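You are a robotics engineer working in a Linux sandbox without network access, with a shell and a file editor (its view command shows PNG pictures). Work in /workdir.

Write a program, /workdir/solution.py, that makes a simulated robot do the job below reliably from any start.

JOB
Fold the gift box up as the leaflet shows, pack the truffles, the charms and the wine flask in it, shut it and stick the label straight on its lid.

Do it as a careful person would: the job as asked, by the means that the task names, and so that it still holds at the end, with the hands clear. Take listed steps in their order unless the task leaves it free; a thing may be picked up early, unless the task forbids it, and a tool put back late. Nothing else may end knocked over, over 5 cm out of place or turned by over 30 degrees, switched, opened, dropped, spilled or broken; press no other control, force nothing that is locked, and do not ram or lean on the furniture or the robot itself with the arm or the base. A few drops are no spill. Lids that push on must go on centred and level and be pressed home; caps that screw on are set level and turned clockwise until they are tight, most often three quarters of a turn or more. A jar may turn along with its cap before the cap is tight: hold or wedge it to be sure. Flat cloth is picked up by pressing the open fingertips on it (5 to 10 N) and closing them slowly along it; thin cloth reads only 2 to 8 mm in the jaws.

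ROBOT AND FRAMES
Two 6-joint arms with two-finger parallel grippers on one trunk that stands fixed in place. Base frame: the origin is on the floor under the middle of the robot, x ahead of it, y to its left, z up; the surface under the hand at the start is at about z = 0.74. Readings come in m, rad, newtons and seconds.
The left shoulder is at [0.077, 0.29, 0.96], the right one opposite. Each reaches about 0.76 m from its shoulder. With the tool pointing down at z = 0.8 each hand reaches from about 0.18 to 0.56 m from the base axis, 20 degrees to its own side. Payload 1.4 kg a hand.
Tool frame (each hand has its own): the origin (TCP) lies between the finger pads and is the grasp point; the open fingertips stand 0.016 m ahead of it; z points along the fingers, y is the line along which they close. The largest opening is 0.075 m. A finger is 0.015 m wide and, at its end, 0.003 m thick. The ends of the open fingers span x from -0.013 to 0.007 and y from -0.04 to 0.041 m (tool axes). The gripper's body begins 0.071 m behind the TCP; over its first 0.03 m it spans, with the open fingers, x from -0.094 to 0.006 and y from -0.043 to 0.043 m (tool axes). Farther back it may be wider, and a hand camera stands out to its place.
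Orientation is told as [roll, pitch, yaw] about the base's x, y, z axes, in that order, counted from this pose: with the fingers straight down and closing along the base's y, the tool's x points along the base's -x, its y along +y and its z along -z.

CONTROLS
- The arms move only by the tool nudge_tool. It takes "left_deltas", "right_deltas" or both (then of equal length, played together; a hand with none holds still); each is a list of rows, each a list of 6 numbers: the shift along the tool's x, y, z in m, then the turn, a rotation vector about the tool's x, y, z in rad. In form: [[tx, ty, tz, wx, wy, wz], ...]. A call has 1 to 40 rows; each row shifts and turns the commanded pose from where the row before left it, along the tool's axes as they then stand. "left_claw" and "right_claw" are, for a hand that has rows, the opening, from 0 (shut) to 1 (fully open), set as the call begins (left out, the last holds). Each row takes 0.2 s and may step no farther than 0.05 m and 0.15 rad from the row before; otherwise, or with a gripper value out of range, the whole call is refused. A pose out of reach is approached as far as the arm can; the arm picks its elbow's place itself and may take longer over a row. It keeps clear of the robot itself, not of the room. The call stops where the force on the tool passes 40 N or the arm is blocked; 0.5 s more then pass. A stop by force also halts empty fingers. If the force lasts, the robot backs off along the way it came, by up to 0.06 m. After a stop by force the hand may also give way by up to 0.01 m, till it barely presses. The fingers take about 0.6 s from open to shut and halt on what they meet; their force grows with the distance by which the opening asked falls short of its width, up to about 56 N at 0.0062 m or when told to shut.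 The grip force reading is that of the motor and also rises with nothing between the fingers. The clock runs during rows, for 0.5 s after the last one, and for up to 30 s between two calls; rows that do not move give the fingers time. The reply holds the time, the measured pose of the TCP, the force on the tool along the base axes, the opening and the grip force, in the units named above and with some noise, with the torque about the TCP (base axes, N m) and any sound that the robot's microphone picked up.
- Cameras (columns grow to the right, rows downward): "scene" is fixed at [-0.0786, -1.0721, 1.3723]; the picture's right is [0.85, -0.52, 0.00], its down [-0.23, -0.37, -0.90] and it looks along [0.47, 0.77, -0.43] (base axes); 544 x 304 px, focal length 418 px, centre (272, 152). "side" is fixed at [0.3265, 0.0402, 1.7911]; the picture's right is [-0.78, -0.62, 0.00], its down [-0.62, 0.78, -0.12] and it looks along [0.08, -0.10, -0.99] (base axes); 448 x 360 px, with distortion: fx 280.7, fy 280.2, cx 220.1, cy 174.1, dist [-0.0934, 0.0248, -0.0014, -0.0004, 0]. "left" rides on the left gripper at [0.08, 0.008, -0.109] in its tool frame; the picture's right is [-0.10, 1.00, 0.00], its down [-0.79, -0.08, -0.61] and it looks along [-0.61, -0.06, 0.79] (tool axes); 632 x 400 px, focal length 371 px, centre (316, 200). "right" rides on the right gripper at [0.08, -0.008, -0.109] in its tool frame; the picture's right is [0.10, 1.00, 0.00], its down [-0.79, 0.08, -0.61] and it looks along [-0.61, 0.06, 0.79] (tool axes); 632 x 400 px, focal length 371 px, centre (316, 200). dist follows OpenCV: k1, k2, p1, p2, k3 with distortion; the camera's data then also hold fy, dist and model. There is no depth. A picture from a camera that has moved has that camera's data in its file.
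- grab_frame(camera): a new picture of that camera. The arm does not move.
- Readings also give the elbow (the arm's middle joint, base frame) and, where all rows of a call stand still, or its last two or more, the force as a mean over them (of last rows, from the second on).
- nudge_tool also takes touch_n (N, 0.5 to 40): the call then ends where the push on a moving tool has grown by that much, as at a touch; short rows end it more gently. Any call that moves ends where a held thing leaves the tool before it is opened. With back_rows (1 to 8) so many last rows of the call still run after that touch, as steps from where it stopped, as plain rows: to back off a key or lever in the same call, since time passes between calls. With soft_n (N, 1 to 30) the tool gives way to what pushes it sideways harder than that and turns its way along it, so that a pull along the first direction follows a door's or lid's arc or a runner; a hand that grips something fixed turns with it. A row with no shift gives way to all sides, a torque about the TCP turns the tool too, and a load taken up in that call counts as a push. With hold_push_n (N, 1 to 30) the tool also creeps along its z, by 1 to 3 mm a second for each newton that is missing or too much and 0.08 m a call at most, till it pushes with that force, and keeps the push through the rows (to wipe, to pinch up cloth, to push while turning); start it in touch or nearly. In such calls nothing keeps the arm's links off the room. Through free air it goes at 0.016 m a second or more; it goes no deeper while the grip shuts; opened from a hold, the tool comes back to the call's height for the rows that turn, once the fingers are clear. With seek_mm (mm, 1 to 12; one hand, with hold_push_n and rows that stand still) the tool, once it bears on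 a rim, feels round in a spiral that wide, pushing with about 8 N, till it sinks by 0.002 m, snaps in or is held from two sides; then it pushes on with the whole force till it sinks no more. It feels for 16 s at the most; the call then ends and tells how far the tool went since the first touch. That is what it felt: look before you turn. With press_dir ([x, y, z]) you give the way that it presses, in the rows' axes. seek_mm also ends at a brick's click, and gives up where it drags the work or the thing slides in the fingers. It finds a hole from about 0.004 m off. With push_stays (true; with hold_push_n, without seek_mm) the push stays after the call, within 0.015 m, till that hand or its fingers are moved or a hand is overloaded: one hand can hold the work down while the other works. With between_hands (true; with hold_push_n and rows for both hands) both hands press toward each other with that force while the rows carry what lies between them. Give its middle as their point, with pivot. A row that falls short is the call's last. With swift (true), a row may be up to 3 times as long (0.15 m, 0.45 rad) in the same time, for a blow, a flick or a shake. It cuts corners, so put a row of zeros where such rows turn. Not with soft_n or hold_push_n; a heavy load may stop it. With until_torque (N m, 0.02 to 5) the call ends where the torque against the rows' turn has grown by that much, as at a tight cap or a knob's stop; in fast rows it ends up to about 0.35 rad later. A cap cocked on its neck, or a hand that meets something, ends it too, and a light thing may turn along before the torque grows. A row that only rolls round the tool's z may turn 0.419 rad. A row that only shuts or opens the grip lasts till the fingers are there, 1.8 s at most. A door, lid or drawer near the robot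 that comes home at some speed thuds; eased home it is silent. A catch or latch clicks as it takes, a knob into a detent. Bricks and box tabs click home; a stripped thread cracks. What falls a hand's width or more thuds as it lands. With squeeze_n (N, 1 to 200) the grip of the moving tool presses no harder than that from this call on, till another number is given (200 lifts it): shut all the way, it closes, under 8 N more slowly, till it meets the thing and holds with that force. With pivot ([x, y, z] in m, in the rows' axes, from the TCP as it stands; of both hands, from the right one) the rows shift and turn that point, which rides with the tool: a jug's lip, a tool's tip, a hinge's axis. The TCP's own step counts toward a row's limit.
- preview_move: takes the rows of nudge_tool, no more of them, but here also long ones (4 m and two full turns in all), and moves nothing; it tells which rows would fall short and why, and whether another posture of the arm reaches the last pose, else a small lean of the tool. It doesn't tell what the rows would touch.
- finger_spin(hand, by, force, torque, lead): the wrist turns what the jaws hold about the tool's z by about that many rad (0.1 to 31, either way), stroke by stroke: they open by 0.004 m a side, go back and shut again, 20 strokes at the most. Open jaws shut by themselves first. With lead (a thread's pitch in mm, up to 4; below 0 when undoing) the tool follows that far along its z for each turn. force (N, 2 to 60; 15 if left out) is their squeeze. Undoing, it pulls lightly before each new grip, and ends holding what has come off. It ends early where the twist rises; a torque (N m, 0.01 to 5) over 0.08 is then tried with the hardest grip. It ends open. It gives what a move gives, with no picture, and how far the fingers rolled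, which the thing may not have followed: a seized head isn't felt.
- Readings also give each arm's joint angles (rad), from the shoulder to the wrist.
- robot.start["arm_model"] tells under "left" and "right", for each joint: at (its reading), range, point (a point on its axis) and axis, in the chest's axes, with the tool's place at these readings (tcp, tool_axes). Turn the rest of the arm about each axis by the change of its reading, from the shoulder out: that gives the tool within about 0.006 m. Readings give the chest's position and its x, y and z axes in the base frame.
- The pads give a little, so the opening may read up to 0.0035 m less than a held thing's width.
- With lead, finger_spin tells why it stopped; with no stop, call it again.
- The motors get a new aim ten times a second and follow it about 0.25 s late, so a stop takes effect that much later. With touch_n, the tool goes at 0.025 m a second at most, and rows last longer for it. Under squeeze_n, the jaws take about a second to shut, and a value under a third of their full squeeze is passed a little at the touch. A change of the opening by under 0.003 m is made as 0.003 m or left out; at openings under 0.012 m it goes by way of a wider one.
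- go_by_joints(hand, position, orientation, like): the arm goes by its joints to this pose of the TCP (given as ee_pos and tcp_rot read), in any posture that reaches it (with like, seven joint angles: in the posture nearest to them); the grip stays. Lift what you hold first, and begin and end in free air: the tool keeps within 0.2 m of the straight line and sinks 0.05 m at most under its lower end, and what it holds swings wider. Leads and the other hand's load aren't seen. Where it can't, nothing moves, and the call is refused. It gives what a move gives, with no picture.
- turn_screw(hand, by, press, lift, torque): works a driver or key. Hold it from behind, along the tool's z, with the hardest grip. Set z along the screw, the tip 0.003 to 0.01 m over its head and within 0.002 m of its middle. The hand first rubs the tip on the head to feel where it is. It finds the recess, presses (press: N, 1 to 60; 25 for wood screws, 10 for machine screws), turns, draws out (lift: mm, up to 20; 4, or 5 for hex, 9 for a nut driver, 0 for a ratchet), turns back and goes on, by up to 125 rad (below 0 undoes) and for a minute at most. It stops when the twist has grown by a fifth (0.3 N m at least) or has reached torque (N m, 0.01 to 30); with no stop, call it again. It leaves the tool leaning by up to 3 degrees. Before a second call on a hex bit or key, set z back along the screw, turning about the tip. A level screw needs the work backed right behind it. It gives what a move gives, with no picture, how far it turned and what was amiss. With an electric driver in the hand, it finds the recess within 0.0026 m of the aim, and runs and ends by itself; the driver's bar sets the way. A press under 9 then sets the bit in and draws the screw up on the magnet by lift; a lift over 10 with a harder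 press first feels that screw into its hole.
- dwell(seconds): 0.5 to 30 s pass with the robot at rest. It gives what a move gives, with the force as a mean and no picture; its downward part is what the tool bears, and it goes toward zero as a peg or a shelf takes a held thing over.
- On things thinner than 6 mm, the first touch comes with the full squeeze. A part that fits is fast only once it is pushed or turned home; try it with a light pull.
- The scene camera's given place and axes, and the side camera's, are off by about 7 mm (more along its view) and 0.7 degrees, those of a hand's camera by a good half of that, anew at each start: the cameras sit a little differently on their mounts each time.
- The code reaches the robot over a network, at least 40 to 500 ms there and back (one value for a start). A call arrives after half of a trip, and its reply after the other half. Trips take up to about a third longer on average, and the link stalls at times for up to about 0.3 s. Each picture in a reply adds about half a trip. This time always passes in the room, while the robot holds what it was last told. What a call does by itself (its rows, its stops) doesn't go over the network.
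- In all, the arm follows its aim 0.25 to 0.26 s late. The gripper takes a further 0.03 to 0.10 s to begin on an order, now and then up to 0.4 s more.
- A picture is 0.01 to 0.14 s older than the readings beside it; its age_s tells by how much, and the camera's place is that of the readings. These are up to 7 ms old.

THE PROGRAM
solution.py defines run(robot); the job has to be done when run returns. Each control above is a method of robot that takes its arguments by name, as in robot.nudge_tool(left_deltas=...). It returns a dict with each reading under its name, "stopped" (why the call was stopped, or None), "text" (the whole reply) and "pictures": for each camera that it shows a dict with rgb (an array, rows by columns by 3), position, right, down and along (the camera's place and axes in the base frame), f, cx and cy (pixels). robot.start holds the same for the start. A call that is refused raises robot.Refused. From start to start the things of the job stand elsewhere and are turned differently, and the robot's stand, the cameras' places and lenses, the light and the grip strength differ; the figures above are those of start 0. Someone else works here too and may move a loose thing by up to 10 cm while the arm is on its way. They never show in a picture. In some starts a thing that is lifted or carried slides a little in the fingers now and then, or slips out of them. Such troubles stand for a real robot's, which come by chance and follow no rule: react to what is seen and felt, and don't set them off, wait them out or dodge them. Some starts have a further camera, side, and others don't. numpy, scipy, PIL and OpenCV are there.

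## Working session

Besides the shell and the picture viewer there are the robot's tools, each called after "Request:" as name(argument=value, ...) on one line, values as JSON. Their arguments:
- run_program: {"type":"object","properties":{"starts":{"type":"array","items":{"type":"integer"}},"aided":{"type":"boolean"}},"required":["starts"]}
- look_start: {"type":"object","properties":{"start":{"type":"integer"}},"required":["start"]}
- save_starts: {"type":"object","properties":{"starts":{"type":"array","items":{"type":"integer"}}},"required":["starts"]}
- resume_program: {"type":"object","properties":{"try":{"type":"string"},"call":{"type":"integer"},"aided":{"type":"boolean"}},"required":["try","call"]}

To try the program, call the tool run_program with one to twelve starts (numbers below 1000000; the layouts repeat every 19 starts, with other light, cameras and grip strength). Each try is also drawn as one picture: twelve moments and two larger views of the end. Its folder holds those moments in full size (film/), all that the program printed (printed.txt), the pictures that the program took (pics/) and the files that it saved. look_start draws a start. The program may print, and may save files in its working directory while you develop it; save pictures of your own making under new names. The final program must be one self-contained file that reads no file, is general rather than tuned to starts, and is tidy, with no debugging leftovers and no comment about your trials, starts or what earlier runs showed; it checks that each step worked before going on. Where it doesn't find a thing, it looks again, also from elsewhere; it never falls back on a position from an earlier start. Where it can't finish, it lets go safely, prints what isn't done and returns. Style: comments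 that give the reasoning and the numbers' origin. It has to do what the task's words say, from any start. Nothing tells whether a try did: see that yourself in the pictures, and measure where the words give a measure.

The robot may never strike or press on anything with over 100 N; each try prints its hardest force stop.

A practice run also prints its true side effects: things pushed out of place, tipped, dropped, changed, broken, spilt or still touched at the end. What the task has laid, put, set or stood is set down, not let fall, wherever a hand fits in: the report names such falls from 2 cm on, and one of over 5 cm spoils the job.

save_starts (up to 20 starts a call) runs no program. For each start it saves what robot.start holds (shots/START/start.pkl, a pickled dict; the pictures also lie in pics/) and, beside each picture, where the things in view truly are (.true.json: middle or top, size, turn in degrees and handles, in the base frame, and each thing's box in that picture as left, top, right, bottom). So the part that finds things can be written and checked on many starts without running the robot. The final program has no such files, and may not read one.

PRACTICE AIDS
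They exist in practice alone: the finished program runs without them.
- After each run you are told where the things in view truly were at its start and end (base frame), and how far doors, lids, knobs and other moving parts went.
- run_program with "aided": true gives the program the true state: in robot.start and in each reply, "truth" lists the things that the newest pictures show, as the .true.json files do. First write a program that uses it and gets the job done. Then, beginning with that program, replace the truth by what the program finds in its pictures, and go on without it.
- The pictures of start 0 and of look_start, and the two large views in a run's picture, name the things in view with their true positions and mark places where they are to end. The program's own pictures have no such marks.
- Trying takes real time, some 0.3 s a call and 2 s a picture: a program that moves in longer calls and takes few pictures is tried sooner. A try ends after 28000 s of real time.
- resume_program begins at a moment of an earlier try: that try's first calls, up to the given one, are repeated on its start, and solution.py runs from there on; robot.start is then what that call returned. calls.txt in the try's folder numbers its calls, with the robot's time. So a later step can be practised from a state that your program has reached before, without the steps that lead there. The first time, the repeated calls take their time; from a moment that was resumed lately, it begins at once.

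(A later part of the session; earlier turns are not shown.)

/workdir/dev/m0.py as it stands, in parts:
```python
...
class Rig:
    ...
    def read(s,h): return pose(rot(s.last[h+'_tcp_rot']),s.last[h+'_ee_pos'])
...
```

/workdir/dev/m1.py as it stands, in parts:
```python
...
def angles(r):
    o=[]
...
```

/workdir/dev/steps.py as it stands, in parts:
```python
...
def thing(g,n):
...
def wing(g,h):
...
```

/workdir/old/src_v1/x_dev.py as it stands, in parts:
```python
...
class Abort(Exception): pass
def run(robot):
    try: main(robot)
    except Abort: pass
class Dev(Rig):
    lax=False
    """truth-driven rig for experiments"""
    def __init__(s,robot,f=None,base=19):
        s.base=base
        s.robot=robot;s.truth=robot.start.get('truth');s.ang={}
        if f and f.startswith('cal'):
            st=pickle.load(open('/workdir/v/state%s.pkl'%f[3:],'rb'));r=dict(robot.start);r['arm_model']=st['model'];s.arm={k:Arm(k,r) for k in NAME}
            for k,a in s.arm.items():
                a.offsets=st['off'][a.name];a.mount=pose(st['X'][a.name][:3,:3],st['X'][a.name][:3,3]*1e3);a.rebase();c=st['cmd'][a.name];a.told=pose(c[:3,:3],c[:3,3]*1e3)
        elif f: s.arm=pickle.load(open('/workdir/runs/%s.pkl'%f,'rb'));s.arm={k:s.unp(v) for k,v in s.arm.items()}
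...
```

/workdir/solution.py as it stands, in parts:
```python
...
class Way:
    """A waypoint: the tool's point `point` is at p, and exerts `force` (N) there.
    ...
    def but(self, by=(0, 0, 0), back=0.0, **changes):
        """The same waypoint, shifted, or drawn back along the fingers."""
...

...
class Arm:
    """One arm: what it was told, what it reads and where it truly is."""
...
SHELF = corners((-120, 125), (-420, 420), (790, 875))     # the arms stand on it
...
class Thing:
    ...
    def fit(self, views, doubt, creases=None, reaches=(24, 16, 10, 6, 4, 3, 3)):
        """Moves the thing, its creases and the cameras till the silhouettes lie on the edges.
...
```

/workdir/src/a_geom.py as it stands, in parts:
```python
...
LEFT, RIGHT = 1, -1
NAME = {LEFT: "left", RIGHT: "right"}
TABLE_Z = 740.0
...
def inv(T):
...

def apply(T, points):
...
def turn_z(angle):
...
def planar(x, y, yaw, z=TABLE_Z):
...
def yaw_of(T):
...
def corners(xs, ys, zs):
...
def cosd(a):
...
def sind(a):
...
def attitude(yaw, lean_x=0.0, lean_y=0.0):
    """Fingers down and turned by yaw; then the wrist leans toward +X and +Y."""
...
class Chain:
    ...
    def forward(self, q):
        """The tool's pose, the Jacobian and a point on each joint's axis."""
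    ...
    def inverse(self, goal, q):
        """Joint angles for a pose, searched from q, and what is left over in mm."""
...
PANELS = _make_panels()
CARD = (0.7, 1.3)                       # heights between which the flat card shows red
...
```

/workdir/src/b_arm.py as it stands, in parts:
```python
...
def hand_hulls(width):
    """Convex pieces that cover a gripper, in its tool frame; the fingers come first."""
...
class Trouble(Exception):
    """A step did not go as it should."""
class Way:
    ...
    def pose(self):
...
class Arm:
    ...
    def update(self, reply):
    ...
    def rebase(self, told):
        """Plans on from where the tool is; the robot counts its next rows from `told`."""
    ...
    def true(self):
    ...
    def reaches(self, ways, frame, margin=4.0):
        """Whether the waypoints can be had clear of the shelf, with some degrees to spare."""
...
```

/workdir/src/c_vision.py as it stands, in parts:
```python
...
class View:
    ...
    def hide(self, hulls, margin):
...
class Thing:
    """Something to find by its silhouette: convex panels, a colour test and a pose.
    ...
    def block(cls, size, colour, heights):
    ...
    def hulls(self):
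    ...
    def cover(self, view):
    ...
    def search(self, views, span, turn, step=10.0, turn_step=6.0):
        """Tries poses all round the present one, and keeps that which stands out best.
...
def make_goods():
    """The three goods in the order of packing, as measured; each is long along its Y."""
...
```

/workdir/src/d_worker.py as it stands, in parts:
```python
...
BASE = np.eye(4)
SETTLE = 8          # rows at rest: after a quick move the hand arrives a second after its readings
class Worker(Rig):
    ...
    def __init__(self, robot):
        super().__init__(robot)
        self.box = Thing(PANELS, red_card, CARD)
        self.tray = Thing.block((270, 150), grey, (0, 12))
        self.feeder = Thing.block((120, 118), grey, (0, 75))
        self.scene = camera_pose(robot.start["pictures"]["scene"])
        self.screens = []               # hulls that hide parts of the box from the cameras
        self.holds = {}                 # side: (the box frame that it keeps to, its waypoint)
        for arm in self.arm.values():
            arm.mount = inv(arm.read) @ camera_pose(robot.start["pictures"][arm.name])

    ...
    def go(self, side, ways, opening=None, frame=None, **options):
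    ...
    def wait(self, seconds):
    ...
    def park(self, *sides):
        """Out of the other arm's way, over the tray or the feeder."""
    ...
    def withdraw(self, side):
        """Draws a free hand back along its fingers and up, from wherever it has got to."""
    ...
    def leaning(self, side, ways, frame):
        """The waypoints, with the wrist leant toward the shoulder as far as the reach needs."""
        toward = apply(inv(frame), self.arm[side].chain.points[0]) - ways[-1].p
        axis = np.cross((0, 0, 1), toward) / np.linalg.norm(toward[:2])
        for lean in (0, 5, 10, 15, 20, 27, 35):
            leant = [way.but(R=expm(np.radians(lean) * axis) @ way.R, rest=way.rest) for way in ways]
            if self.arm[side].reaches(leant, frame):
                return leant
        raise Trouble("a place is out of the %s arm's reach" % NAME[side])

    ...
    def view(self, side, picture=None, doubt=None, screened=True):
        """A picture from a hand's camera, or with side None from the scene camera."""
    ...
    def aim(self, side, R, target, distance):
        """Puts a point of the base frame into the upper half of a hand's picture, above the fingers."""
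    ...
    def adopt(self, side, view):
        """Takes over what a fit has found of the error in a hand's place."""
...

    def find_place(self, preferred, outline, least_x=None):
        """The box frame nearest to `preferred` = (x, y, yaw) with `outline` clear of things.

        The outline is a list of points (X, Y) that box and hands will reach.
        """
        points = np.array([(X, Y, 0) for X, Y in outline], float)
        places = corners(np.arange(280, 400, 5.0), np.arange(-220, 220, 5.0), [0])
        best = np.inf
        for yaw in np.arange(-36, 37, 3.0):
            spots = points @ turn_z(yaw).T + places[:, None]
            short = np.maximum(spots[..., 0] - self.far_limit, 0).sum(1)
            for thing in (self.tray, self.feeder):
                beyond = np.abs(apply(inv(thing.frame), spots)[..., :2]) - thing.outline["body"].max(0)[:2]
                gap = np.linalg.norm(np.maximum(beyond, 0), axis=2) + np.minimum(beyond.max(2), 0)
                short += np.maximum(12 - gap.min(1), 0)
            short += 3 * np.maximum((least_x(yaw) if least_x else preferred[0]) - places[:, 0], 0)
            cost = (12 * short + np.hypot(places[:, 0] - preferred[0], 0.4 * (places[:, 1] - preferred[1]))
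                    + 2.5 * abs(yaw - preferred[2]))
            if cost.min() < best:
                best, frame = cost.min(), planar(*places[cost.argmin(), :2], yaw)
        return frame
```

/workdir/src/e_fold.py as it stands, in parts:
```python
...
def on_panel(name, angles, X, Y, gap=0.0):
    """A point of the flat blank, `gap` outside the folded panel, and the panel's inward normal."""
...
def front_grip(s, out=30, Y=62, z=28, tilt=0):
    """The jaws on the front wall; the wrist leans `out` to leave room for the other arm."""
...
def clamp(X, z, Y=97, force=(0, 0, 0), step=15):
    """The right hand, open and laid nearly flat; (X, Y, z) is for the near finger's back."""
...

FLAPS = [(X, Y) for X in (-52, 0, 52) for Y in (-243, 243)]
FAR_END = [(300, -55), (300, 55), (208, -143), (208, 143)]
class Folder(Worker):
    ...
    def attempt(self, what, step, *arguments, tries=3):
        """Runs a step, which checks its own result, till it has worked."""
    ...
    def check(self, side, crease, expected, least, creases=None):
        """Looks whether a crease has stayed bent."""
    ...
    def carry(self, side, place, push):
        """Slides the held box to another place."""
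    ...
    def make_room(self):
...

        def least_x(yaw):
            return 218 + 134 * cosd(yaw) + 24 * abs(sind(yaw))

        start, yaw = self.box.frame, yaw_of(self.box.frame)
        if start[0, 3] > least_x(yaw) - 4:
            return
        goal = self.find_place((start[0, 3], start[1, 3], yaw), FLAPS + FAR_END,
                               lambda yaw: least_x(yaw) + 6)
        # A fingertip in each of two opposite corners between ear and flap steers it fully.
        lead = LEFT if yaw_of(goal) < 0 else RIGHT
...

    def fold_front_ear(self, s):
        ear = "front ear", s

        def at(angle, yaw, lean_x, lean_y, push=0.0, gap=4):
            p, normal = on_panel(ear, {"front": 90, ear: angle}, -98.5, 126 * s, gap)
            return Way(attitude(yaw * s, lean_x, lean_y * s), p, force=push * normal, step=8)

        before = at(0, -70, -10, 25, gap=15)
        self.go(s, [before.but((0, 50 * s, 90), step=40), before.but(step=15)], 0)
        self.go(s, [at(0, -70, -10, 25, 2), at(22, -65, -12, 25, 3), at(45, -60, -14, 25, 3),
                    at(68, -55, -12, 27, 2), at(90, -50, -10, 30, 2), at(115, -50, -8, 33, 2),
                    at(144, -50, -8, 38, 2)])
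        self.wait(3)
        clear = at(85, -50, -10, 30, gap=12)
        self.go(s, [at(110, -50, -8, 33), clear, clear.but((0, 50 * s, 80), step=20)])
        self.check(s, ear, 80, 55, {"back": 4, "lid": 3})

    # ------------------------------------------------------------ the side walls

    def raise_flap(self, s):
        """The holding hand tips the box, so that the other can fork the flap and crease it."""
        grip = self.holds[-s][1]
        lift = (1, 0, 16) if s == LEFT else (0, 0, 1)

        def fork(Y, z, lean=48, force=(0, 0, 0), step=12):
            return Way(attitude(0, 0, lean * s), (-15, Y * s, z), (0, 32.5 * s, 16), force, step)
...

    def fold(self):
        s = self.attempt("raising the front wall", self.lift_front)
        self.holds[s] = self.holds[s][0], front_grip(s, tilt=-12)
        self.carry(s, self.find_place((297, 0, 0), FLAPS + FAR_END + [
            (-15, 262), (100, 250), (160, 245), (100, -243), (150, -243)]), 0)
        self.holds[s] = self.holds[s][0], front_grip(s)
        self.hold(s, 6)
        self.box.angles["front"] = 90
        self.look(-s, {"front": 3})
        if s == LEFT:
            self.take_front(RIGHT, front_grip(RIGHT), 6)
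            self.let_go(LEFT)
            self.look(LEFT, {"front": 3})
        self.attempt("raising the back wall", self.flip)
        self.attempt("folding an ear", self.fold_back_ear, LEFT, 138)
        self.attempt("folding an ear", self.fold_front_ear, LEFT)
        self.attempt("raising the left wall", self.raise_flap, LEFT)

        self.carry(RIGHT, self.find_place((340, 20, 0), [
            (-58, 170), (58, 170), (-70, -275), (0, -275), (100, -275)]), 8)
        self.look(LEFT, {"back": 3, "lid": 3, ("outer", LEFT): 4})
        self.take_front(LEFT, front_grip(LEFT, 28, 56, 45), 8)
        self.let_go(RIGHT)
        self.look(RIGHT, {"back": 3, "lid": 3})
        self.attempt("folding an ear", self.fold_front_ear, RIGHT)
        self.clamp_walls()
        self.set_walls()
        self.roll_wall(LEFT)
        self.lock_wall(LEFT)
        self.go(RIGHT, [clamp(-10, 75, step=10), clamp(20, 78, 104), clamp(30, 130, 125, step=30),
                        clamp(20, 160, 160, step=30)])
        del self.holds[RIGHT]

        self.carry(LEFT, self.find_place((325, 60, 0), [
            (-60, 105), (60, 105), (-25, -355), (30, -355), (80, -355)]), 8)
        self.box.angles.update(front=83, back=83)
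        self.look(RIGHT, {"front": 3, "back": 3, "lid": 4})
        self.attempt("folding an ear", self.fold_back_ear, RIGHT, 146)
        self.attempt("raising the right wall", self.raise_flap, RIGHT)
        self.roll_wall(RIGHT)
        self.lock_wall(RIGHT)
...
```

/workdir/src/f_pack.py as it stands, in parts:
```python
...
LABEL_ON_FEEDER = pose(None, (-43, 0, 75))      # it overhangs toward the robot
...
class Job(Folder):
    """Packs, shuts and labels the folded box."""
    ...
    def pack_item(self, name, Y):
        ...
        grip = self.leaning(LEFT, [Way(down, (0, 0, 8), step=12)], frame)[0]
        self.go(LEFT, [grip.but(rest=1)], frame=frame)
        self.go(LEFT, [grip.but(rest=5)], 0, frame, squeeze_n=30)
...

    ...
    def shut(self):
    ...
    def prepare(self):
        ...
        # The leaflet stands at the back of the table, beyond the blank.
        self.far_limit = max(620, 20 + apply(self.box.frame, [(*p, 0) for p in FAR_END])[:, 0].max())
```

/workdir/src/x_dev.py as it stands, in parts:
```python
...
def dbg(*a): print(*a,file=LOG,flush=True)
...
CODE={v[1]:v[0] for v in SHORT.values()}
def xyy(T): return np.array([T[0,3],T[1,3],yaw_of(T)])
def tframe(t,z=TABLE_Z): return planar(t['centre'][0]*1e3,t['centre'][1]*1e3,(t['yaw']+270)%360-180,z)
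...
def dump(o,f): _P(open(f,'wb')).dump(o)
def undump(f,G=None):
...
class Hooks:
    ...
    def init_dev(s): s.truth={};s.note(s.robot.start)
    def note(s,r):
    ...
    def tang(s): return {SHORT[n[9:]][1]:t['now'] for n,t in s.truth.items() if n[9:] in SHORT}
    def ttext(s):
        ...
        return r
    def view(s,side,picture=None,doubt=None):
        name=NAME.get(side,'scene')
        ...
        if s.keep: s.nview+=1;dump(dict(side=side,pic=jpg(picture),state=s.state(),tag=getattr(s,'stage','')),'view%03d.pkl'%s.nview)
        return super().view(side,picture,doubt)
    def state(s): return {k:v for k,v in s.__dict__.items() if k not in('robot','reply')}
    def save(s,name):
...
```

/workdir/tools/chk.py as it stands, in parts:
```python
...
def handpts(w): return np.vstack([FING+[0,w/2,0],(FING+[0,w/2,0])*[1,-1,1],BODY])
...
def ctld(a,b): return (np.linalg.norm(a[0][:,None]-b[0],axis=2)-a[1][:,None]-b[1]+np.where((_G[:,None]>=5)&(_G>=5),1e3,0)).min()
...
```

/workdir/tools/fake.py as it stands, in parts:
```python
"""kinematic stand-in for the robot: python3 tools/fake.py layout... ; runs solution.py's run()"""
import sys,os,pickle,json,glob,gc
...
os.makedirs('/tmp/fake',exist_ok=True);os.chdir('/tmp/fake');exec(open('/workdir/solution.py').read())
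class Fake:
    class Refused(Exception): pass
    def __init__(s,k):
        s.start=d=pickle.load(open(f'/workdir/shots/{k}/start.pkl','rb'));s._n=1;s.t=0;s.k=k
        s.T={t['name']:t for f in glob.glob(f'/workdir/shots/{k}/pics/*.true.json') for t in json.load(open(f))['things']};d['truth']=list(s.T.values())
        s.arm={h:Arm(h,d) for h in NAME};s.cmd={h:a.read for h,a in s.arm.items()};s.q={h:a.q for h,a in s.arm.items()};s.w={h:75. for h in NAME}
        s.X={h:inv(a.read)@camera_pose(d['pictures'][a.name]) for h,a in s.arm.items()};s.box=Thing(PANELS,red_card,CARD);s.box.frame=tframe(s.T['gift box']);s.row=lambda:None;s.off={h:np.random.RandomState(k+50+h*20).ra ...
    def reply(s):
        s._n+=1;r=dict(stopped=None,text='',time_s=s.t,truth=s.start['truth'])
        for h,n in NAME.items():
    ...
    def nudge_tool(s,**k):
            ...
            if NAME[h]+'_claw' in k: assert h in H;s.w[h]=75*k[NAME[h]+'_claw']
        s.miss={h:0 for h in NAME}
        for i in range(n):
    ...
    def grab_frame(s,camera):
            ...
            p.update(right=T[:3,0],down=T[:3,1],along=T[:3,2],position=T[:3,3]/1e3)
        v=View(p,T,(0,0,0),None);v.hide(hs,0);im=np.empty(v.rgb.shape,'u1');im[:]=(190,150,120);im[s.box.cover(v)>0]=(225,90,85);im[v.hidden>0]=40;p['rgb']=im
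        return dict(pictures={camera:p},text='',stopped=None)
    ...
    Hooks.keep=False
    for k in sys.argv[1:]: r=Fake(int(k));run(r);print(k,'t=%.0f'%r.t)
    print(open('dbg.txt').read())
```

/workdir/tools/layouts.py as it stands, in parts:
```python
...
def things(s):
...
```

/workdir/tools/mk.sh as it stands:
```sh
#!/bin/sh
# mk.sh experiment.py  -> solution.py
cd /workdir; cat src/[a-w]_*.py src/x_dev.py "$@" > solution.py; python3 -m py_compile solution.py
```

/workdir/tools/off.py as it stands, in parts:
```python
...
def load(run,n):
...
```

```bash
cd /workdir && python3 - <<'E'
import re
p='src/e_fold.py';s=open(p).read()
s=s.replace('''    def fold(self):
        s = self.attempt''','''    def raise_walls(self):
        s = self.attempt''')
s=s.replace('''        self.attempt("raising the back wall", self.flip)
''','''        self.attempt("raising the back wall", self.flip)

    def fold_ears(self):
''')
s=s.replace('''        self.attempt("raising the left wall", self.raise_flap, LEFT)

''','''        self.attempt("raising the left wall", self.raise_flap, LEFT)
''')
s=s.replace('''        self.attempt("folding an ear", self.fold_front_ear, RIGHT)
''','''        self.attempt("folding an ear", self.fold_front_ear, RIGHT)

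    def fold_left_side(self):
''')
s=s.replace('''        del self.holds[RIGHT]

''','''        del self.holds[RIGHT]

    def fold_right_side(self):
''')
open(p,'w').write(s)
p='src/d_worker.py';s=open(p).read()
s=s.replace('''        self.holds = {} ''','''        self.far_limit = 620.0          # the leaflet stands beyond this x
        self.holds = {} ''')
open(p,'w').write(s)
p='src/f_pack.py';s=open(p).read()
s=s.replace('''        self.far_limit = max(620, 20''','''        self.far_limit = max(self.far_limit, 20''')
s+='''
    def steps(self):
        return [("finding the things", self.prepare),
                ("raising the front and back walls", self.raise_walls),
                ("folding the ears in", self.fold_ears),
                ("folding the left side wall", self.fold_left_side),
                ("folding the right side wall", self.fold_right_side),
                ("packing the goods", self.pack),
                ("shutting the box", self.shut),
                ("sticking the label on", self.stick_label)]

    def stand_back(self):
        """Lets go of the box where it stands, and takes both hands away."""
        for s in NAME:
            try:
                self.arm[s].rebase(self.arm[s].told)
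                if s in self.holds:
                    self.go(s, [self.arm[s].way.but(rest=3)], max(28, self.arm[s].width), BASE)
                    del self.holds[s]
                if self.arm[s].way.p[2] < TABLE_Z + 160:
                    self.withdraw(s)
                self.park(s)
            except (Trouble, self.robot.Refused):
                print("The %s hand could not be taken away." % NAME[s])
'''
open(p,'w').write(s)
open('src/g_run.py','w').write('''

def run(robot):
    job = Job(robot)
    steps = job.steps()
    for k, (_, step) in enumerate(steps):
        try:
            step()
        except (Trouble, robot.Refused) as trouble:
            print("Stopped (%s). Not done: %s." % (trouble, ", ".join(what for what, _ in steps[k:])))
            break
    job.stand_back()
''')
p='src/x_dev.py';s=open(p).read()
s=s.replace("def view(s,side,picture=None,doubt=None):","def view(s,side,picture=None,doubt=None,screened=True):").replace("super().view(side,picture,doubt)","super().view(side,picture,doubt,screened)")
s+='''
def sh(a):
    return ' '.join('LR'[x<0] if x in(1,-1) and isinstance(x,int) else x if isinstance(x,str) else CODE.get(x,'') if isinstance(x,tuple) and isinstance(x[0],str) else '' for x in a if not isinstance(x,(dict,np.ndarray,Way,Thing,list)))
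def traced(name):
    def f(s,*a,**k):
        old=getattr(s,'stage','');s.stage=name
        try: r=getattr(super(Dev,s),name)(*a,**k)
        except Trouble as t: dbg('%.0f'%s.now,name,sh(a),'TROUBLE',t,'|',s.ttext());raise
        finally: s.stage=old
        if name not in s.quiet: dbg('%.0f'%s.now,name,sh(a),'|',s.ttext())
        return r
    return f
class Dev(Hooks,Job):
    quiet=()
    def __init__(s,robot,state=None,base=0):
        if state:
            s.__dict__.update(undump('/workdir/runs/'+state+'.pkl'));s.robot=robot;s.base=base;s.note(robot.start)
            for a in s.arm.values(): a.update(robot.start);a.rebase(a.told)
        else: Job.__init__(s,robot);s.init_dev()
    def err(s,thing,name,mod=360,turn=0):
        t=s.truth.get(name)
        if not t: return ''
        e=xyy(thing.frame)-xyy(tframe(t));e[2]=(e[2]+turn+mod/2)%mod-mod/2;return '%s e(%.1f %.1f y%.1f)'%(name[-5:],*e)
    def aerr(s):
        T=s.tang();return ' '.join('%s%+.0f'%(CODE[k],s.box.angles.get(k,0)-v) for k,v in T.items() if abs(s.box.angles.get(k,0)-v)>2.5)
    def look(s,side,*a,**k):
        r=super().look(side,*a,**k);dbg('    look','LR'[side<0],'v%d'%s.nview,s.err(s.box,'gift box')[5:],s.aerr(),'sh',s.arm[side].shift);return r
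    def calibrate(s):
        super().calibrate();dbg('%.0f cal'%s.now,s.err(s.box,'gift box'),*[np.degrees(a.offsets) for a in s.arm.values()])
    def survey(s):
        super().survey();dbg('%.0f survey'%s.now,s.err(s.tray,'gift tray',180),s.err(s.feeder,'label feeder',90))
    def find_item(s,item):
        r=super().find_item(item);n=[k for k,v in s.goods.items() if v is item][0];dbg('    item v%d'%s.nview,s.err(item,n,180,90*(n=='wine flask')),'sh',s.arm[1].shift);return r
    def find_label(s):
        super().find_label();dbg('    label v%d'%s.nview,s.err(s.label,'label',180),'sh',s.arm[-1].shift)
    def main(s,first=0,last=99):
        for k,(what,step) in list(enumerate(s.steps()))[first:last+1]:
            try: step()
            except (Trouble,s.robot.Refused) as t: print('STOP',what,t);dbg('STOP',what,t);return False
            s.save('s%d'%(k+1))
        if last>=99: s.stand_back()
        dbg('END',s.ttext(),*[(n,t['centre'],t['yaw'],t['tilt']) for n,t in s.truth.items() if n in('truffles','charms','wine flask','label')]);return True
for n_ in 'make_room lift_front flip fold_back_ear fold_front_ear raise_flap clamp_walls set_walls roll_wall lock_wall seat_wall carry pack_item fold_wing fold_tuck close_lid peel_label lay_label press_label'.split(): setattr(Dev,n_,traced(n_))
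'''
open(p,'w').write(s)
open('dev/j1.py','w').write('''
def run(robot):
    g=robot.g=Dev(robot);g.main()
''')
p='tools/fake.py';s=open(p).read()
s=s.replace("s.box=Thing(PANELS,red_card,CARD);s.box.frame=tframe(s.T['gift box']);","s.box=Thing(PANELS,red_card,CARD);s.box.frame=tframe(s.T['gift box']);s.make();")
s=s.replace("    def reply(s):\n        s._n+=1;r=dict(stopped=None,text='',","""    def make(s):
        s.things=[];s.text='';s.g=None;s.bad={}
        def add(t,f,c): t.frame=f;s.things.append((t,c))
        add(Thing.block((270,150),grey,(0,12)),tframe(s.T['gift tray']),(150,150,150))
        L=tframe(s.T['label'],815);add(Thing.block((120,118),grey,(0,75)),L@inv(LABEL_ON_FEEDER),(130,130,130));add(Thing.block((80,70),white,(0,.2)),L,(240,240,240))
        for (n,t),c in zip(make_goods().items(),((50,30,25),(30,140,150),(200,160,40))): add(t,tframe(s.T[n])@pose(turn_z(-90*(n=='wine flask'))),c)
    def audit(s):
        g=s.g;C={h:chk.ctl(h,s.cmd[h]) for h in NAME};o=[]
        d=chk.ctld(C[1],C[-1])
        if d<0: o.append(('arms',d))
        for h in NAME:
            if s.miss[h]>1: o.append(('reach'+'LR'[h<0],-s.miss[h]))
            H=apply(s.cmd[h],np.vstack(hand_hulls(s.w[h])));d=np.linalg.norm(np.maximum(np.maximum(SHELF.min(0)-H,H-SHELF.max(0)),0),axis=1).min()-46
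            if d<0: o.append(('shelf'+'LR'[h<0],d))
            E=s.arm[h].chain.forward(s.q[h]+s.off[h])[0];H=apply(E,HP[int(s.w[h]//10)])
            for (t,_),n in zip(s.things[:2],('tray','feeder')):
                L=apply(inv(t.frame),H);d=np.max(np.c_[np.abs(L[:,:2])-t.outline['body'].max(0)[:2],L[:,2]-t.heights[1]],axis=1).min()-4
                if d<0 and (n,getattr(g,'stage','')) not in(('tray','pack_item'),('feeder','peel_label')): o.append((n+'LR'[h<0],d))
        for n,d in o: k=(getattr(g,'stage',''),n);s.bad[k]=min(s.bad.get(k,0),int(d))
    def reply(s):
        s._n+=1;r=dict(stopped=None,text=s.text,""")
s=s.replace("        s.miss={h:0","""        s.text='heard: click' if k.get('squeeze_n')==18 else ''
        if k.get('squeeze_n')==30: s.w[1]=48
        s.miss={h:0""")
s=s.replace("            s.row()","            s.audit()")
s=s.replace("im[s.box.cover(v)>0]=(225,90,85);","""
        for t,c in s.things[:1]+s.things[3:]: im[t.cover(v)>0]=c
        if s.g.screens: s.box=copy.copy(s.g.box)
        im[s.box.cover(v)>0]=(225,90,85)
        for t,c in s.things[1:3]: im[t.cover(v)>0]=c
        """)
s=s.replace("class Fake:","HP=[chk.handpts(10*i+5)[::5] for i in range(8)]\nclass Fake:")
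s=s.replace("print(k,'t=%.0f'%r.t)\n    print(open('dbg.txt').read())","print(k,'t=%.0f'%r.t,' '.join('%s:%s%d'%(*a,b) for a,b in r.bad.items()),flush=True)")
open(p,'w').write(s)
E
tools/mk.sh dev/j1.py; time python3 tools/fake.py 7; cut -c1-150 /tmp/fake/dbg.txt | head -70
```

```text
STOP packing the goods packing the wine flask: a place is out of the left arm's reach
7 t=476 carry:shelfR-6 flip:trayL-1 fold_front_ear:shelfL-31 clamp_walls:reachR-15 :reachR-15
43 cal t box e(-2.3 0.6 y0.1) [ 0.6  0.9 -0.3  0.2  0.9 -2.8] [ 0.3  1.1  0.8 -2.3  2.5  1.9]
55 survey  tray e(-0.7 -0.6 y0.2) 
SAVED s1 call 35 t=55
    look R v0  e(-4.6 0.7 y0.4)  sh [-0.3 -0.5 -0.7]
60 make_room  |  box(383 24 y20 t0)
    look L v0  e(-6.9 -0.1 y0.8) F+72 sh [-1.2 -2.7 -0.5]
90 lift_front  |  box(383 24 y20 t0)
93 carry R  |  box(383 24 y20 t0)
    look L v0  e(-85.0 -26.8 y-20.0) F+90 sh [-0.5 -0.2 -1.0]
    look L v0  e(-87.2 -24.8 y-19.7) F+90 sh [-0.9  0.7 -0.2]
130 flip  |  box(383 24 y20 t0)
SAVED s2 call 74 t=130
    look L v0  e(-89.6 -22.8 y-19.4) F+90 lbe+72 sh [-1.1  0.3 -0.2]
152 fold_back_ear L  |  box(383 24 y20 t0)
    look L v0  e(-91.9 -20.8 y-19.1) F+90 lbe+62 lfe+80 sh [-0.9 -0.1 -0.5]
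169 fold_front_ear L |  box(383 24 y20 t0)
    look L v0  e(-94.2 -18.8 y-18.8) li+3 lt+3 lo+27 F+90 lbe+62 lfe+80 sh [-1.1  0.4  0.1]
193 raise_flap L |  box(383 24 y20 t0)
195 carry R  |  box(383 24 y20 t0)
    look L v0  e(-46.0 -1.9 y-19.7) li+3 lt+3 lo+28 F+90 lbe+62 lfe+80 sh [-1.8  0.5 -0.4]
    look R v0  e(-49.0 -0.5 y-19.4) li+3 lt+3 lo+28 F+90 lbe+62 lfe+80 sh [-0.4  0.9 -0.5]
    look R v0  e(-51.8 1.5 y-19.0) li+3 lt+3 lo+28 F+90 rfe+80 lbe+62 lfe+80 sh [-0.1  1.4 -0.4]
226 fold_front_ear R |  box(383 24 y20 t0)
SAVED s3 call 116 t=226
242 clamp_walls  |  box(383 24 y20 t0)
    look L v0  e(-54.5 3.9 y-18.8) li+3 lt+3 lo+28 F+87 rfe+80 lbe+62 lfe+80 sh [-1.0  1.0 -0.2]
245 set_walls  |  box(383 24 y20 t0)
259 roll_wall L |  box(383 24 y20 t0)
   !! heard: click
270 lock_wall L |  box(383 24 y20 t0)
SAVED s4 call 135 t=272
274 carry L  |  box(383 24 y20 t0)
    look R v0  e(-62.2 46.0 y-19.2) li+90 lt+90 lo+90 F+83 rfe+80 lbe+90 lfe+90 sh [ 0.4 -0.5 -0.8]
    look R v0  e(-65.1 44.5 y-18.8) li+90 lt+90 lo+90 F+83 rfe+80 lbe+90 lfe+90 sh [ 1.2 -0.7 -0.7]
304 fold_back_ear R  |  box(383 24 y20 t0)
    look R v0  e(-68.0 42.9 y-18.6) li+90 lt+90 lo+90 F+83 rfe+80 lbe+90 lfe+90 ro+27 sh [ 0.2 -2.0  0.1]
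327 raise_flap R |  box(383 24 y20 t0)
342 roll_wall R |  box(383 24 y20 t0)
   !! heard: click
352 lock_wall R |  box(383 24 y20 t0)
361 seat_wall L |  box(383 24 y20 t0)
375 seat_wall R |  box(383 24 y20 t0)
SAVED s5 call 180 t=377
380 carry L  |  box(383 24 y20 t0)
    look L v0  e(-25.8 -25.4 y7.4) li+90 lt+90 lo+90 F+89 rfe+90 lbe+90 lfe+90 ro+90 sh [-1.1 -2.8  0.0]
    item v0 ffles e(-2.8 -1.5 y0.1) sh [-0.6 -0.7 -0.5]
415 pack_item truffles  |  box(383 24 y20 t0)
    look L v0  e(-28.5 -26.4 y7.9) li+90 lt+90 lo+90 F+89 rfe+90 lbe+90 lfe+90 ro+90 sh [-0.8 -2.8 -0.4]
    item v0 harms e(-1.5 0.1 y0.2) sh [ 0.1  0.1 -2.3]
444 pack_item charms  |  box(383 24 y20 t0)
    look L v0  e(-31.3 -27.2 y8.4) li+90 lt+90 lo+90 F+89 rfe+90 lbe+90 lfe+90 ro+90 sh [-1.0 -2.6 -0.3]
451 pack_item wine flask  TROUBLE a place is out of the left arm's reach |  box(383 24 y20 t0)
    look L v0  e(-34.2 -28.4 y8.7) li+90 lt+90 lo+90 F+89 rfe+90 lbe+90 lfe+90 ro+90 sh [-1.0 -2.0  0.8]
459 pack_item wine flask  TROUBLE a place is out of the left arm's reach |  box(383 24 y20 t0)
    look L v0  e(-37.0 -30.1 y9.1) li+90 lt+90 lo+90 F+89 rfe+90 lbe+90 lfe+90 ro+90 sh [-1.1 -2.3  1.1]
467 pack_item wine flask  TROUBLE a place is out of the left arm's reach |  box(383 24 y20 t0)
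    look L v0  e(-40.2 -31.1 y9.4) li+90 lt+90 lo+90 F+89 rfe+90 lbe+90 lfe+90 ro+90 sh [-1.2 -2.0  0.8]
476 pack_item wine flask  TROUBLE a place is out of the left arm's reach |  box(383 24 y20 t0)
STOP packing the goods packing the wine flask: a place is out of the left arm's reach
real	0m30.784s
user	0m30.120s
sys	0m0.672s
```

```bash
cd /workdir && python3 - <<'E'
p='tools/fake.py';s=open(p).read()
s=s.replace("for n,d in o: k=(getattr(g,'stage',''),n);s.bad[k]=min(s.bad.get(k,0),int(d))","""for n,d in o:
            k=(getattr(g,'stage',''),n)
            if d<s.bad.get(k,(0,))[0]:
                f=sys._getframe();ls=[]
                while f:
                    if f.f_code.co_filename=='<string>' and f.f_code.co_name not in('f','call','_send','play','both','go','attempt','main','run'): ls.append('%s:%d'%(f.f_code.co_name[:8],f.f_lineno))
                    f=f.f_back
                s.bad[k]=(d,'/'.join(ls[:2]))""")
s=s.replace("' '.join('%s:%s%d'%(*a,b) for a,b in r.bad.items())","' '.join('%s%d@%s'%(a[1],*b) for a,b in r.bad.items())")
open(p,'w').write(s)
p='src/d_worker.py';s=open(p).read()
s=s.replace("the wrist leant toward the shoulder as far as","the wrist leant toward the shoulder, or away from it, as far as")
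s=s.replace("for lean in (0, 5, 10, 15, 20, 27, 35):","for lean in (0, 5, -5, 10, -10, 15, -15, 20, -20, 27, 35):")
open(p,'w').write(s)
E
tools/mk.sh dev/j1.py; time python3 tools/fake.py 7;  grep -n "at(0, -70\|clamp(20, 190" solution.py; grep -n "TROUBLE" /tmp/fake/dbg.txt | head -3; sed -n 1,200p dev/steps.py | grep -n -A12 "def front_ear"
```

```text
STOP packing the goods packing the wine flask: a place is out of the left arm's reach
7 t=476 shelfR-6@carry:1047/raise_wa:1317 trayL-1@flip:1156/raise_wa:1327 shelfL-31@fold_fro:1195/fold_ear:1331 reachR-15@clamp_wa:1239/fold_lef:1342 reachR-15@look:835/look:1733
1194:        before = at(0, -70, -10, 25, gap=15)
1196:        self.go(s, [at(0, -70, -10, 25, 2), at(22, -65, -12, 25, 3), at(45, -60, -14, 25, 3),
1239:        self.go(RIGHT, [clamp(20, 190, 150, step=40), clamp(14 + 130 * slope, 190, 112, step=40)], OPENING)
52:451 pack_item wine flask  TROUBLE a place is out of the left arm's reach |  box(383 24 y20 t0)
54:459 pack_item wine flask  TROUBLE a place is out of the left arm's reach |  box(383 24 y20 t0)
56:467 pack_item wine flask  TROUBLE a place is out of the left arm's reach |  box(383 24 y20 t0)
54:def front_ear(g,h,top=144):
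55-    def at(ph,yaw,lx,ly,gap=4,F=0):
56-        T=panel_poses({'front':90,('front ear',h):ph})['front ear',h];return Way(attitude(h*yaw,lx,h*ly),apply(T,(-56.5-42,h*126,-gap)),force=F*T[:3,2],step=8)
57-    w=at(0,-70,-10,25,15)
58-    g.go('',h,[Way(w.R,w.p+[0,h*50,90]),w],opening=0)
59-    for a in((0,-70,-10,25,4,2),(22,-65,-12,25,4,3),(45,-60,-14,25,4,3),(68,-55,-12,27,4,2),(90,-50,-10,30,4,2),(115,-50,-8,33,4,2),(top,-50,-8,38,4,2)): g.go('fe%d'%a[0] if a[0]==top else None,h,at(*a))
60-    g.call('dwell',seconds=4);w=at(85,-50,-10,30,12);g.go('',h,[at(110,-50,-8,33),w,Way(w.R,w.p+[0,h*50,80],step=20)]);g.snap()
61-def hold(s,th=0,F=10,Y=62,side=0):
62-    lam=0;return Way(grasp(s,lam),(56.5-113*cosd(th),s*Y,28+113*sind(th)),force=(0,side,-F),step=15)
63-
64-def side_raise(g,h,X=-15,top=78,second=False):
65-    s=-h;w=65;pad=(0,h*w/2,16)
66-    def at(th,r,ly,F=0): return Way(attitude(0,0,h*ly),(X,h*(93.4+r*cosd(th)+1.5*sind(th)),1.5+r*sind(th)-1.5*cosd(th)),pad,F*np.array([0,-h*sind(th),cosd(th)]),step=12)
real	0m31.979s
user	0m31.414s
sys	0m0.748s
```

```bash
cd /workdir && cat > v/t20.py <<'E'
import sys;sys.path.insert(0,'/workdir/tools');import chk
from off import *
d=pickle.load(open('shots/7/start.pkl','rb'));A={s:Arm(s,d) for s in NAME}
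def sd(H): D=np.linalg.norm(np.maximum(np.maximum(SHELF.min(0)-H,H-SHELF.max(0)),0),axis=1);return round(D.min()),H[D.argmin()]
s=1;ear='front ear',s
def at(angle, yaw, lean_x, lean_y, push=0.0, gap=4):
    p, normal = on_panel(ear, {"front": 90, ear: angle}, -98.5, 126 * s, gap)
    return Way(attitude(yaw * s, lean_x, lean_y * s), p, force=push * normal, step=8)
B=planar(297,0,0)
for w in (at(0,-70,-10,25,gap=15),at(0,-70,-10,25,gap=15).but((0,50,90)),at(45,-60,-14,25),at(144,-50,-8,38)):
    T=B@w.pose();print(sd(apply(T,np.vstack(hand_hulls(0)))),sd(apply(T,chk.handpts(0))))
for B in (planar(340,20,0),planar(360,20,0),planar(340,60,0)):
  for w in (clamp(20,190,150),clamp(14+130*.5,190,112),clamp(12+130*.5,130,110),clamp(15+74*.5,74,100),clamp(-22,62)):
    q,e=A[-1].chain.inverse(B@w.pose(),A[-1].chain.at);print(round(e),np.degrees(np.minimum(q-A[-1].chain.range[:,0],A[-1].chain.range[:,1]-q)))
print(np.degrees(A[1].chain.range.T))
E
python3 v/t20.py; grep -n "carry\|box(" /tmp/fake/dbg.txt | head -0; grep -h "box" runs/04[0-2]_start7/dbg.txt | head -3 | cut -c1-250; grep -n -B1 -A14 "def clamp\|def dbl" dev/steps.py | cut -c1-220 | head -50
```

```text
(26, array([146.0, 260.6, 868.4])) (29, array([149.0, 258.4, 866.7]))
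(62, array([152.7, 293.8, 922.8])) (66, array([154.7, 294.1, 926.4]))
(43, array([162.5, 241.5, 864.3])) (46, array([165.9, 239.7, 862.6]))
(47, array([167.3, 195.7, 850.2])) (50, array([170.5, 193.8, 848.4]))
0 [148.4  93.1  61.3  47.2  25.0  27.3]
0 [153.8  84.2  75.3  52.6  25.6  15.5]
0 [154.1  77.1  71.2  64.4  25.6  14.9]
0 [156.0  72.0  62.4  81.8  26.1  10.8]
0 [158.5  77.5  41.6  74.4  26.8   5.8]
0 [148.3  89.5  67.0  45.1  25.0  27.3]
0 [153.5  80.3  82.0  49.3  25.5  16.1]
0 [153.8  73.7  77.8  60.7  25.6  15.5]
0 [155.6  69.3  68.6  77.6  26.0  11.7]
0 [157.9  75.7  47.0  79.2  26.6   7.1]
0 [155.1  95.4  57.4  61.8  25.8  12.7]
0 [159.4  85.0  73.0  64.1  27.1   4.1]
0 [159.7  77.6  69.1  76.0  27.3   3.5]
3 [159.0  71.7  61.2  82.7  28.1   0.0]
38 [155.3  76.2  41.0  61.4  29.9   0.0]
[[-148.0  -88.0    2.0  -88.0    2.0 -118.0]
 [ 173.0  118.0  175.0   88.0  178.0  118.0]]
ov R [-35.3 -46.6  19.1] F[-4 -1  6] w2 B=40 F=135 box(316 8 741 y1 t0)
ov R [-54.1 -46.1  27.2] F[ 2  1 10] w2 B=44 F=89 box(318 7 741 y1 t0)
 L [ 85.2 129.4  10.7] F[ 3  0 -1] w0 B=45 F=89 box(317 6 741 y0 t0)
```

```bash
cd /workdir && cat > v/t21.py <<'E'
import sys;sys.path.insert(0,'/workdir/tools');import chk
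from off import *
d=pickle.load(open('shots/7/start.pkl','rb'));A={s:Arm(s,d) for s in NAME}
w=clamp(-22,62,force=(-3,0,-13));a=A[-1]
for yaw in(-15,-8,0,8,15):
  o=[]
  for x in(330,360):
    for y in(-60,-20,20,60):
      q,e=a.chain.inverse(planar(x,y,yaw)@w.pose(),a.chain.at);m=np.degrees(np.minimum(q-a.chain.range[:,0],a.chain.range[:,1]-q));o.append('%d,%d:j%d %3.0f'%(x,y,m.argmin()+1,m.min()-e/3))
  print(yaw,*o)
E
python3 v/t21.py; grep -h "box" runs/055_start7/dbg.txt | tail -2 | cut -c1-250;  grep -h "box" runs/056_start7/dbg.txt | tail -1 | cut -c1-250; python3 - <<'E'
import json,glob
for k in range(19):
    T={t['name']:t for f in glob.glob(f'/workdir/shots/{k}/pics/*.true.json') for t in json.load(open(f))['things']}
    print(k,*['%s(%d %d %d)'%(n[:6],T[n]['centre'][0]*1e3,T[n]['centre'][1]*1e3,(T[n]['yaw']+270)%360-180) for n in('gift tray','label') if n in T],[n for n in T if 'gift' not in n and n not in('label','charms','truffles','wine flask')] if k==0 else '')
E
```

```text
-15 330,-60:j6   7 330,-20:j6 -19 330,20:j6 -42 330,60:j6 -57 360,-60:j6   6 360,-20:j6 -17 360,20:j6 -38 360,60:j6 -53
-8 330,-60:j6  23 330,-20:j6   4 330,20:j6 -20 330,60:j6 -39 360,-60:j6  22 360,-20:j6   5 360,20:j6 -16 360,60:j6 -35
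0 330,-60:j5  25 330,-20:j6  21 330,20:j6   5 330,60:j6 -14 360,-60:j5  25 360,-20:j6  22 360,20:j6   7 360,60:j6 -10
8 330,-60:j5  27 330,-20:j5  25 330,20:j6  23 330,60:j6   8 360,-60:j5  27 360,-20:j5  25 360,20:j6  24 360,60:j6  11
15 330,-60:j5  29 330,-20:j5  27 330,20:j5  25 330,60:j6  24 360,-60:j4  28 360,-20:j5  27 360,20:j5  25 360,60:j5  25
F28 L [-7.4 87.6 69.6] F[ 1  0 31] w50 B=88 box(352 24 742 y-12 t1) lfe=90 li=90 lo=90 lt=91 rfe=79
 L [ -1.1  87.1 120.0] F[ 3 -1  0] w50 B=88 box(352 24 741 y-11 t0) lfe=90 li=90 lo=90 lt=90 rfe=79
hold R [-25.2 -91.4   9.9] F[-2 -2 -1] w8 F=83 box(328 98 742 y-1 t0) lbe=90 lfe=90 li=104 lo=90 lt=76 rbe=90 rfe=90 ri=102 ro=90 rt=78
0 label(502 -408 -20) []
1 gift t(369 286 9) label(338 -446 26) 
2 gift t(471 390 8) label(399 -316 16) 
3 label(331 -458 19) 
4 gift t(426 174 -8) label(375 -527 -15) 
5 gift t(376 262 176) label(369 -493 28) 
6 gift t(465 302 5) label(477 -393 -28) 
7 gift t(388 352 164) label(395 -358 -15) 
8 gift t(466 289 4) label(464 -389 -34) 
9 gift t(419 245 -4) label(365 -444 -19) 
10 gift t(369 296 -8) label(305 -456 5) 
11 gift t(423 360 -8) label(447 -317 -31) 
12 label(372 -445 17) 
13 label(386 -453 19) 
14 gift t(394 405 18) label(341 -348 30) 
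15 gift t(374 256 -11) label(351 -450 -13) 
16 gift t(368 409 14) label(327 -348 15) 
17 label(402 -514 -37) 
18 label(316 -410 8) 
```

```bash
cd /workdir && python3 - <<'E'
p='src/d_worker.py';s=open(p).read()
a=s.index("    def find_place(")
s=s[:a]+'''    def find_place(self, preferred, outline, fits=None):
        """The box frame nearest to `preferred` = (x, y, yaw) with `outline` clear of things.

        The outline is a list of points (X, Y) that box and hands will reach. `fits` tells
        whether the arms can do their work with the box in a frame.
        """
        points = np.array([(X, Y, 0) for X, Y in outline], float)
        places = corners(np.arange(280, 400, 5.0), np.arange(-220, 220, 5.0), [0])
        choices = []
        for yaw in np.arange(-36, 37, 3.0):
            spots = points @ turn_z(yaw).T + places[:, None]
            short = np.maximum(spots[..., 0] - self.far_limit, 0).sum(1)
            for thing in (self.tray, self.feeder):
                beyond = np.abs(apply(inv(thing.frame), spots)[..., :2]) - thing.outline["body"].max(0)[:2]
                gap = np.linalg.norm(np.maximum(beyond, 0), axis=2) + np.minimum(beyond.max(2), 0)
                short += np.maximum(12 - gap.min(1), 0)
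            cost = (12 * short + np.hypot(places[:, 0] - preferred[0], 0.4 * (places[:, 1] - preferred[1]))
                    + 2.5 * abs(yaw - preferred[2]))
            choices.append(np.c_[places[:, :2], np.full(len(places), yaw), cost])
        choices = np.vstack(choices)
        choices = choices[choices[:, 3].argsort(), :3]
        best = choices[0]
        for _ in range(150):
            if fits is None or fits(planar(*choices[0])):
                return planar(*choices[0])
            choices = choices[(np.abs(choices - choices[0]) > (2, 18, 4)).any(1)]
        return planar(*best)
'''
s=s.replace("the wrist leant toward the shoulder, or away from it, as far as","the wrist leant toward the shoulder as far as").replace("(0, 5, -5, 10, -10, 15, -15, 20, -20, 27, 35)","(0, 5, 10, 15, 20, 27, 35)")
open(p,'w').write(s)
p='src/e_fold.py';s=open(p).read()
s=s.replace('''        def least_x(yaw):
            return 218 + 134 * cosd(yaw) + 24 * abs(sind(yaw))

        start, yaw = self.box.frame, yaw_of(self.box.frame)
        if start[0, 3] > least_x(yaw) - 4:
            return
        goal = self.find_place((start[0, 3], start[1, 3], yaw), FLAPS + FAR_END,
                               lambda yaw: least_x(yaw) + 6)
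''','''        def room(frame):
            # The leaning finger can come no nearer than x = 218, and 24 mm less so when turned.
            return apply(frame, (-134, 0, 0))[0] - 218 - 24 * abs(frame[1, 0])

        start, yaw = self.box.frame, yaw_of(self.box.frame)
        if room(start) > -4:
            return
        goal = self.find_place((start[0, 3] - room(start), start[1, 3], yaw), FLAPS + FAR_END,
                               lambda frame: room(frame) > 4)
''')
s=s.replace('''FLAPS = [(X, Y)''','''def front_ear_touch(s, angle, yaw, lean_x, lean_y, push=0.0, gap=4):
    p, normal = on_panel(("front ear", s), {"front": 90, ("front ear", s): angle}, -98.5, 126 * s, gap)
    return Way(attitude(yaw * s, lean_x, lean_y * s), p, force=push * normal, step=8)


def front_ear_start(s):
    return front_ear_touch(s, 0, -70, -10, 25, gap=15)


FLAPS = [(X, Y)''')
a=s.index("    def fold_front_ear");b=s.index("    # ------------------------------------------------------------ the side walls")
s=s[:a]+'''    def fold_front_ear(self, s):
        def at(*arguments, **options):
            return front_ear_touch(s, *arguments, **options)

        before = front_ear_start(s)
        self.go(s, [before.but((0, 50 * s, 90), step=40), before.but(step=15)], 0)
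        self.go(s, [at(0, -70, -10, 25, 2), at(22, -65, -12, 25, 3), at(45, -60, -14, 25, 3),
                    at(68, -55, -12, 27, 2), at(90, -50, -10, 30, 2), at(115, -50, -8, 33, 2),
                    at(144, -50, -8, 38, 2)])
        self.wait(3)
        clear = at(85, -50, -10, 30, gap=12)
        self.go(s, [at(110, -50, -8, 33), clear, clear.but((0, 50 * s, 80), step=20)])
        self.check(s, ("front ear", s), 80, 55, {"back": 4, "lid": 3})

'''+s[b:]
s=s.replace("front_grip(s, tilt=-12)","front_grip(s, tilt=-4)")
s=s.replace('''[
            (-15, 262), (100, 250), (160, 245), (100, -243), (150, -243)]), 0)''','''[
            (100, 250), (160, 245), (100, -243), (150, -243)]), 0)''')
s=s.replace('''    def fold_ears(self):
''','''    def fold_ears(self):
        self.carry(RIGHT, self.find_place(
            (330, 0, 0), FLAPS + [(-15, 262)],
            lambda frame: self.arm[LEFT].reaches([front_ear_start(LEFT)], frame)), 8)
        self.look(LEFT, {"back": 3, "lid": 3})
''')
s=s.replace('''        self.carry(RIGHT, self.find_place((340, 20, 0), [
            (-58, 170), (58, 170), (-70, -275), (0, -275), (100, -275)]), 8)
''','''        self.carry(RIGHT, self.find_place(
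            (345, 15, 6), [(-58, 170), (58, 170), (-70, -275), (0, -275), (100, -275)],
            lambda frame: self.arm[RIGHT].reaches([front_ear_start(RIGHT), clamp(-28, 60)], frame, 8)), 8)
''')
open(p,'w').write(s)
p='src/f_pack.py';s=open(p).read()
a=s.index("    def find_item");b=s.index("        self.go(LEFT, [grip.but(rest=1)], frame=frame)")
s=s[:a]+'''    def item_grip(self, item):
        """The frame in which to take one of the goods, either way round, and the grip in it."""
        first = 180 * (abs(yaw_of(item.frame)) > 90)
        for lean, turn in itertools.product((0, 6, 12, 18, 25, -6, -12), (0, 180)):
            # Leaning across the item, the jaws turn it square to them as they shut.
            grip = Way(attitude(-90, -lean * cosd(turn)), (0, 0, 8), step=12)
            frame = item.frame @ pose(turn_z(first + turn))
            if self.arm[LEFT].reaches([grip, grip.but((0, 0, 100))], frame):
                return frame, grip
        raise Trouble("it is out of reach")

    def find_item(self, item):
        """Finds one of the goods, on the tray or off it, and ends with the open hand over it."""
        for x, y in ((0, 0), (0, -130), (-100, 0), (100, 0), (0, 100)):
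            centre = self.tray.frame[:3, 3] + (x, y, 0)
            self.aim(LEFT, attitude(-80), centre, 340)
            view = self.view(LEFT)
            view.hide(self.box.hulls(), 3)
            item.frame = planar(*centre[:2], 0)
            if item.search([view], 180, 180, 12, 15) < 0.3:
                continue
            for height in (100, 34):
                item.search([view], 16, 12, 4)
                item.fit([view], (8, 6), reaches=(10, 6, 4, 3))
                spot = apply(inv(self.tray.frame), item.frame[:3, 3])
                item.frame[2, 3] = TABLE_Z - 5 * (abs(spot[0]) > 135 or abs(spot[1]) > 75)
                frame, grip = self.item_grip(item)
                self.go(LEFT, [grip.but((0, (height - 34) / 2, height), step=40, rest=SETTLE)], frame=frame)
                view = self.view(LEFT)
            if item.search([view], 20, 12, 4) > 0.2 and item.fit([view], (8, 6), reaches=(14, 10, 6, 4, 3)) > 0.5:
                self.adopt(LEFT, view)
                return item.frame @ pose(turn_z(180 * ((frame[:3, 0] @ item.frame[:3, 0]) < 0))), grip
        raise Trouble("it isn't found")

    def pack_item(self, name, Y):
        """Lays one of the goods on those that are in the box, lengthwise, with its middle at Y."""
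        item, down = self.goods[name], attitude(-90)
        # The way between box and tray leads round the lid's wing.
        route = [Way(down, p, step=30) for p in ((-25, 150, 105), (10, 200, 105))]
        self.look(LEFT, {"lid": 3})
        frame, grip = self.find_item(item)
'''+s[b:]
open(p,'w').write(s)
p='tools/fake.py';s=open(p).read()
s=s.replace("tframe(s.T['gift tray'])","tframe(s.T['truffles'])")
s=s.replace("d['truth']=list(s.T.values())","s.T.update({n:t for n,t in json.load(open('/workdir/v/layouts.json'))[str(k)].items() if n not in s.T});d['truth']=list(s.T.values())")
open(p,'w').write(s)
import json,glob
out={}
for k in range(19):
    T={t['name']:t for f in glob.glob(f'/workdir/shots/{k}/pics/*.true.json') for t in json.load(open(f))['things']}
    out[k]={}
    print(k,[n for n in('truffles','charms','wine flask','label') if n not in T],end=';')
json.dump(out,open('v/layouts.json','w'))
E
```

```text
0 [];1 [];2 [];3 [];4 [];5 [];6 [];7 [];8 [];9 [];10 [];11 [];12 [];13 [];14 [];15 [];16 [];17 [];18 [];
```

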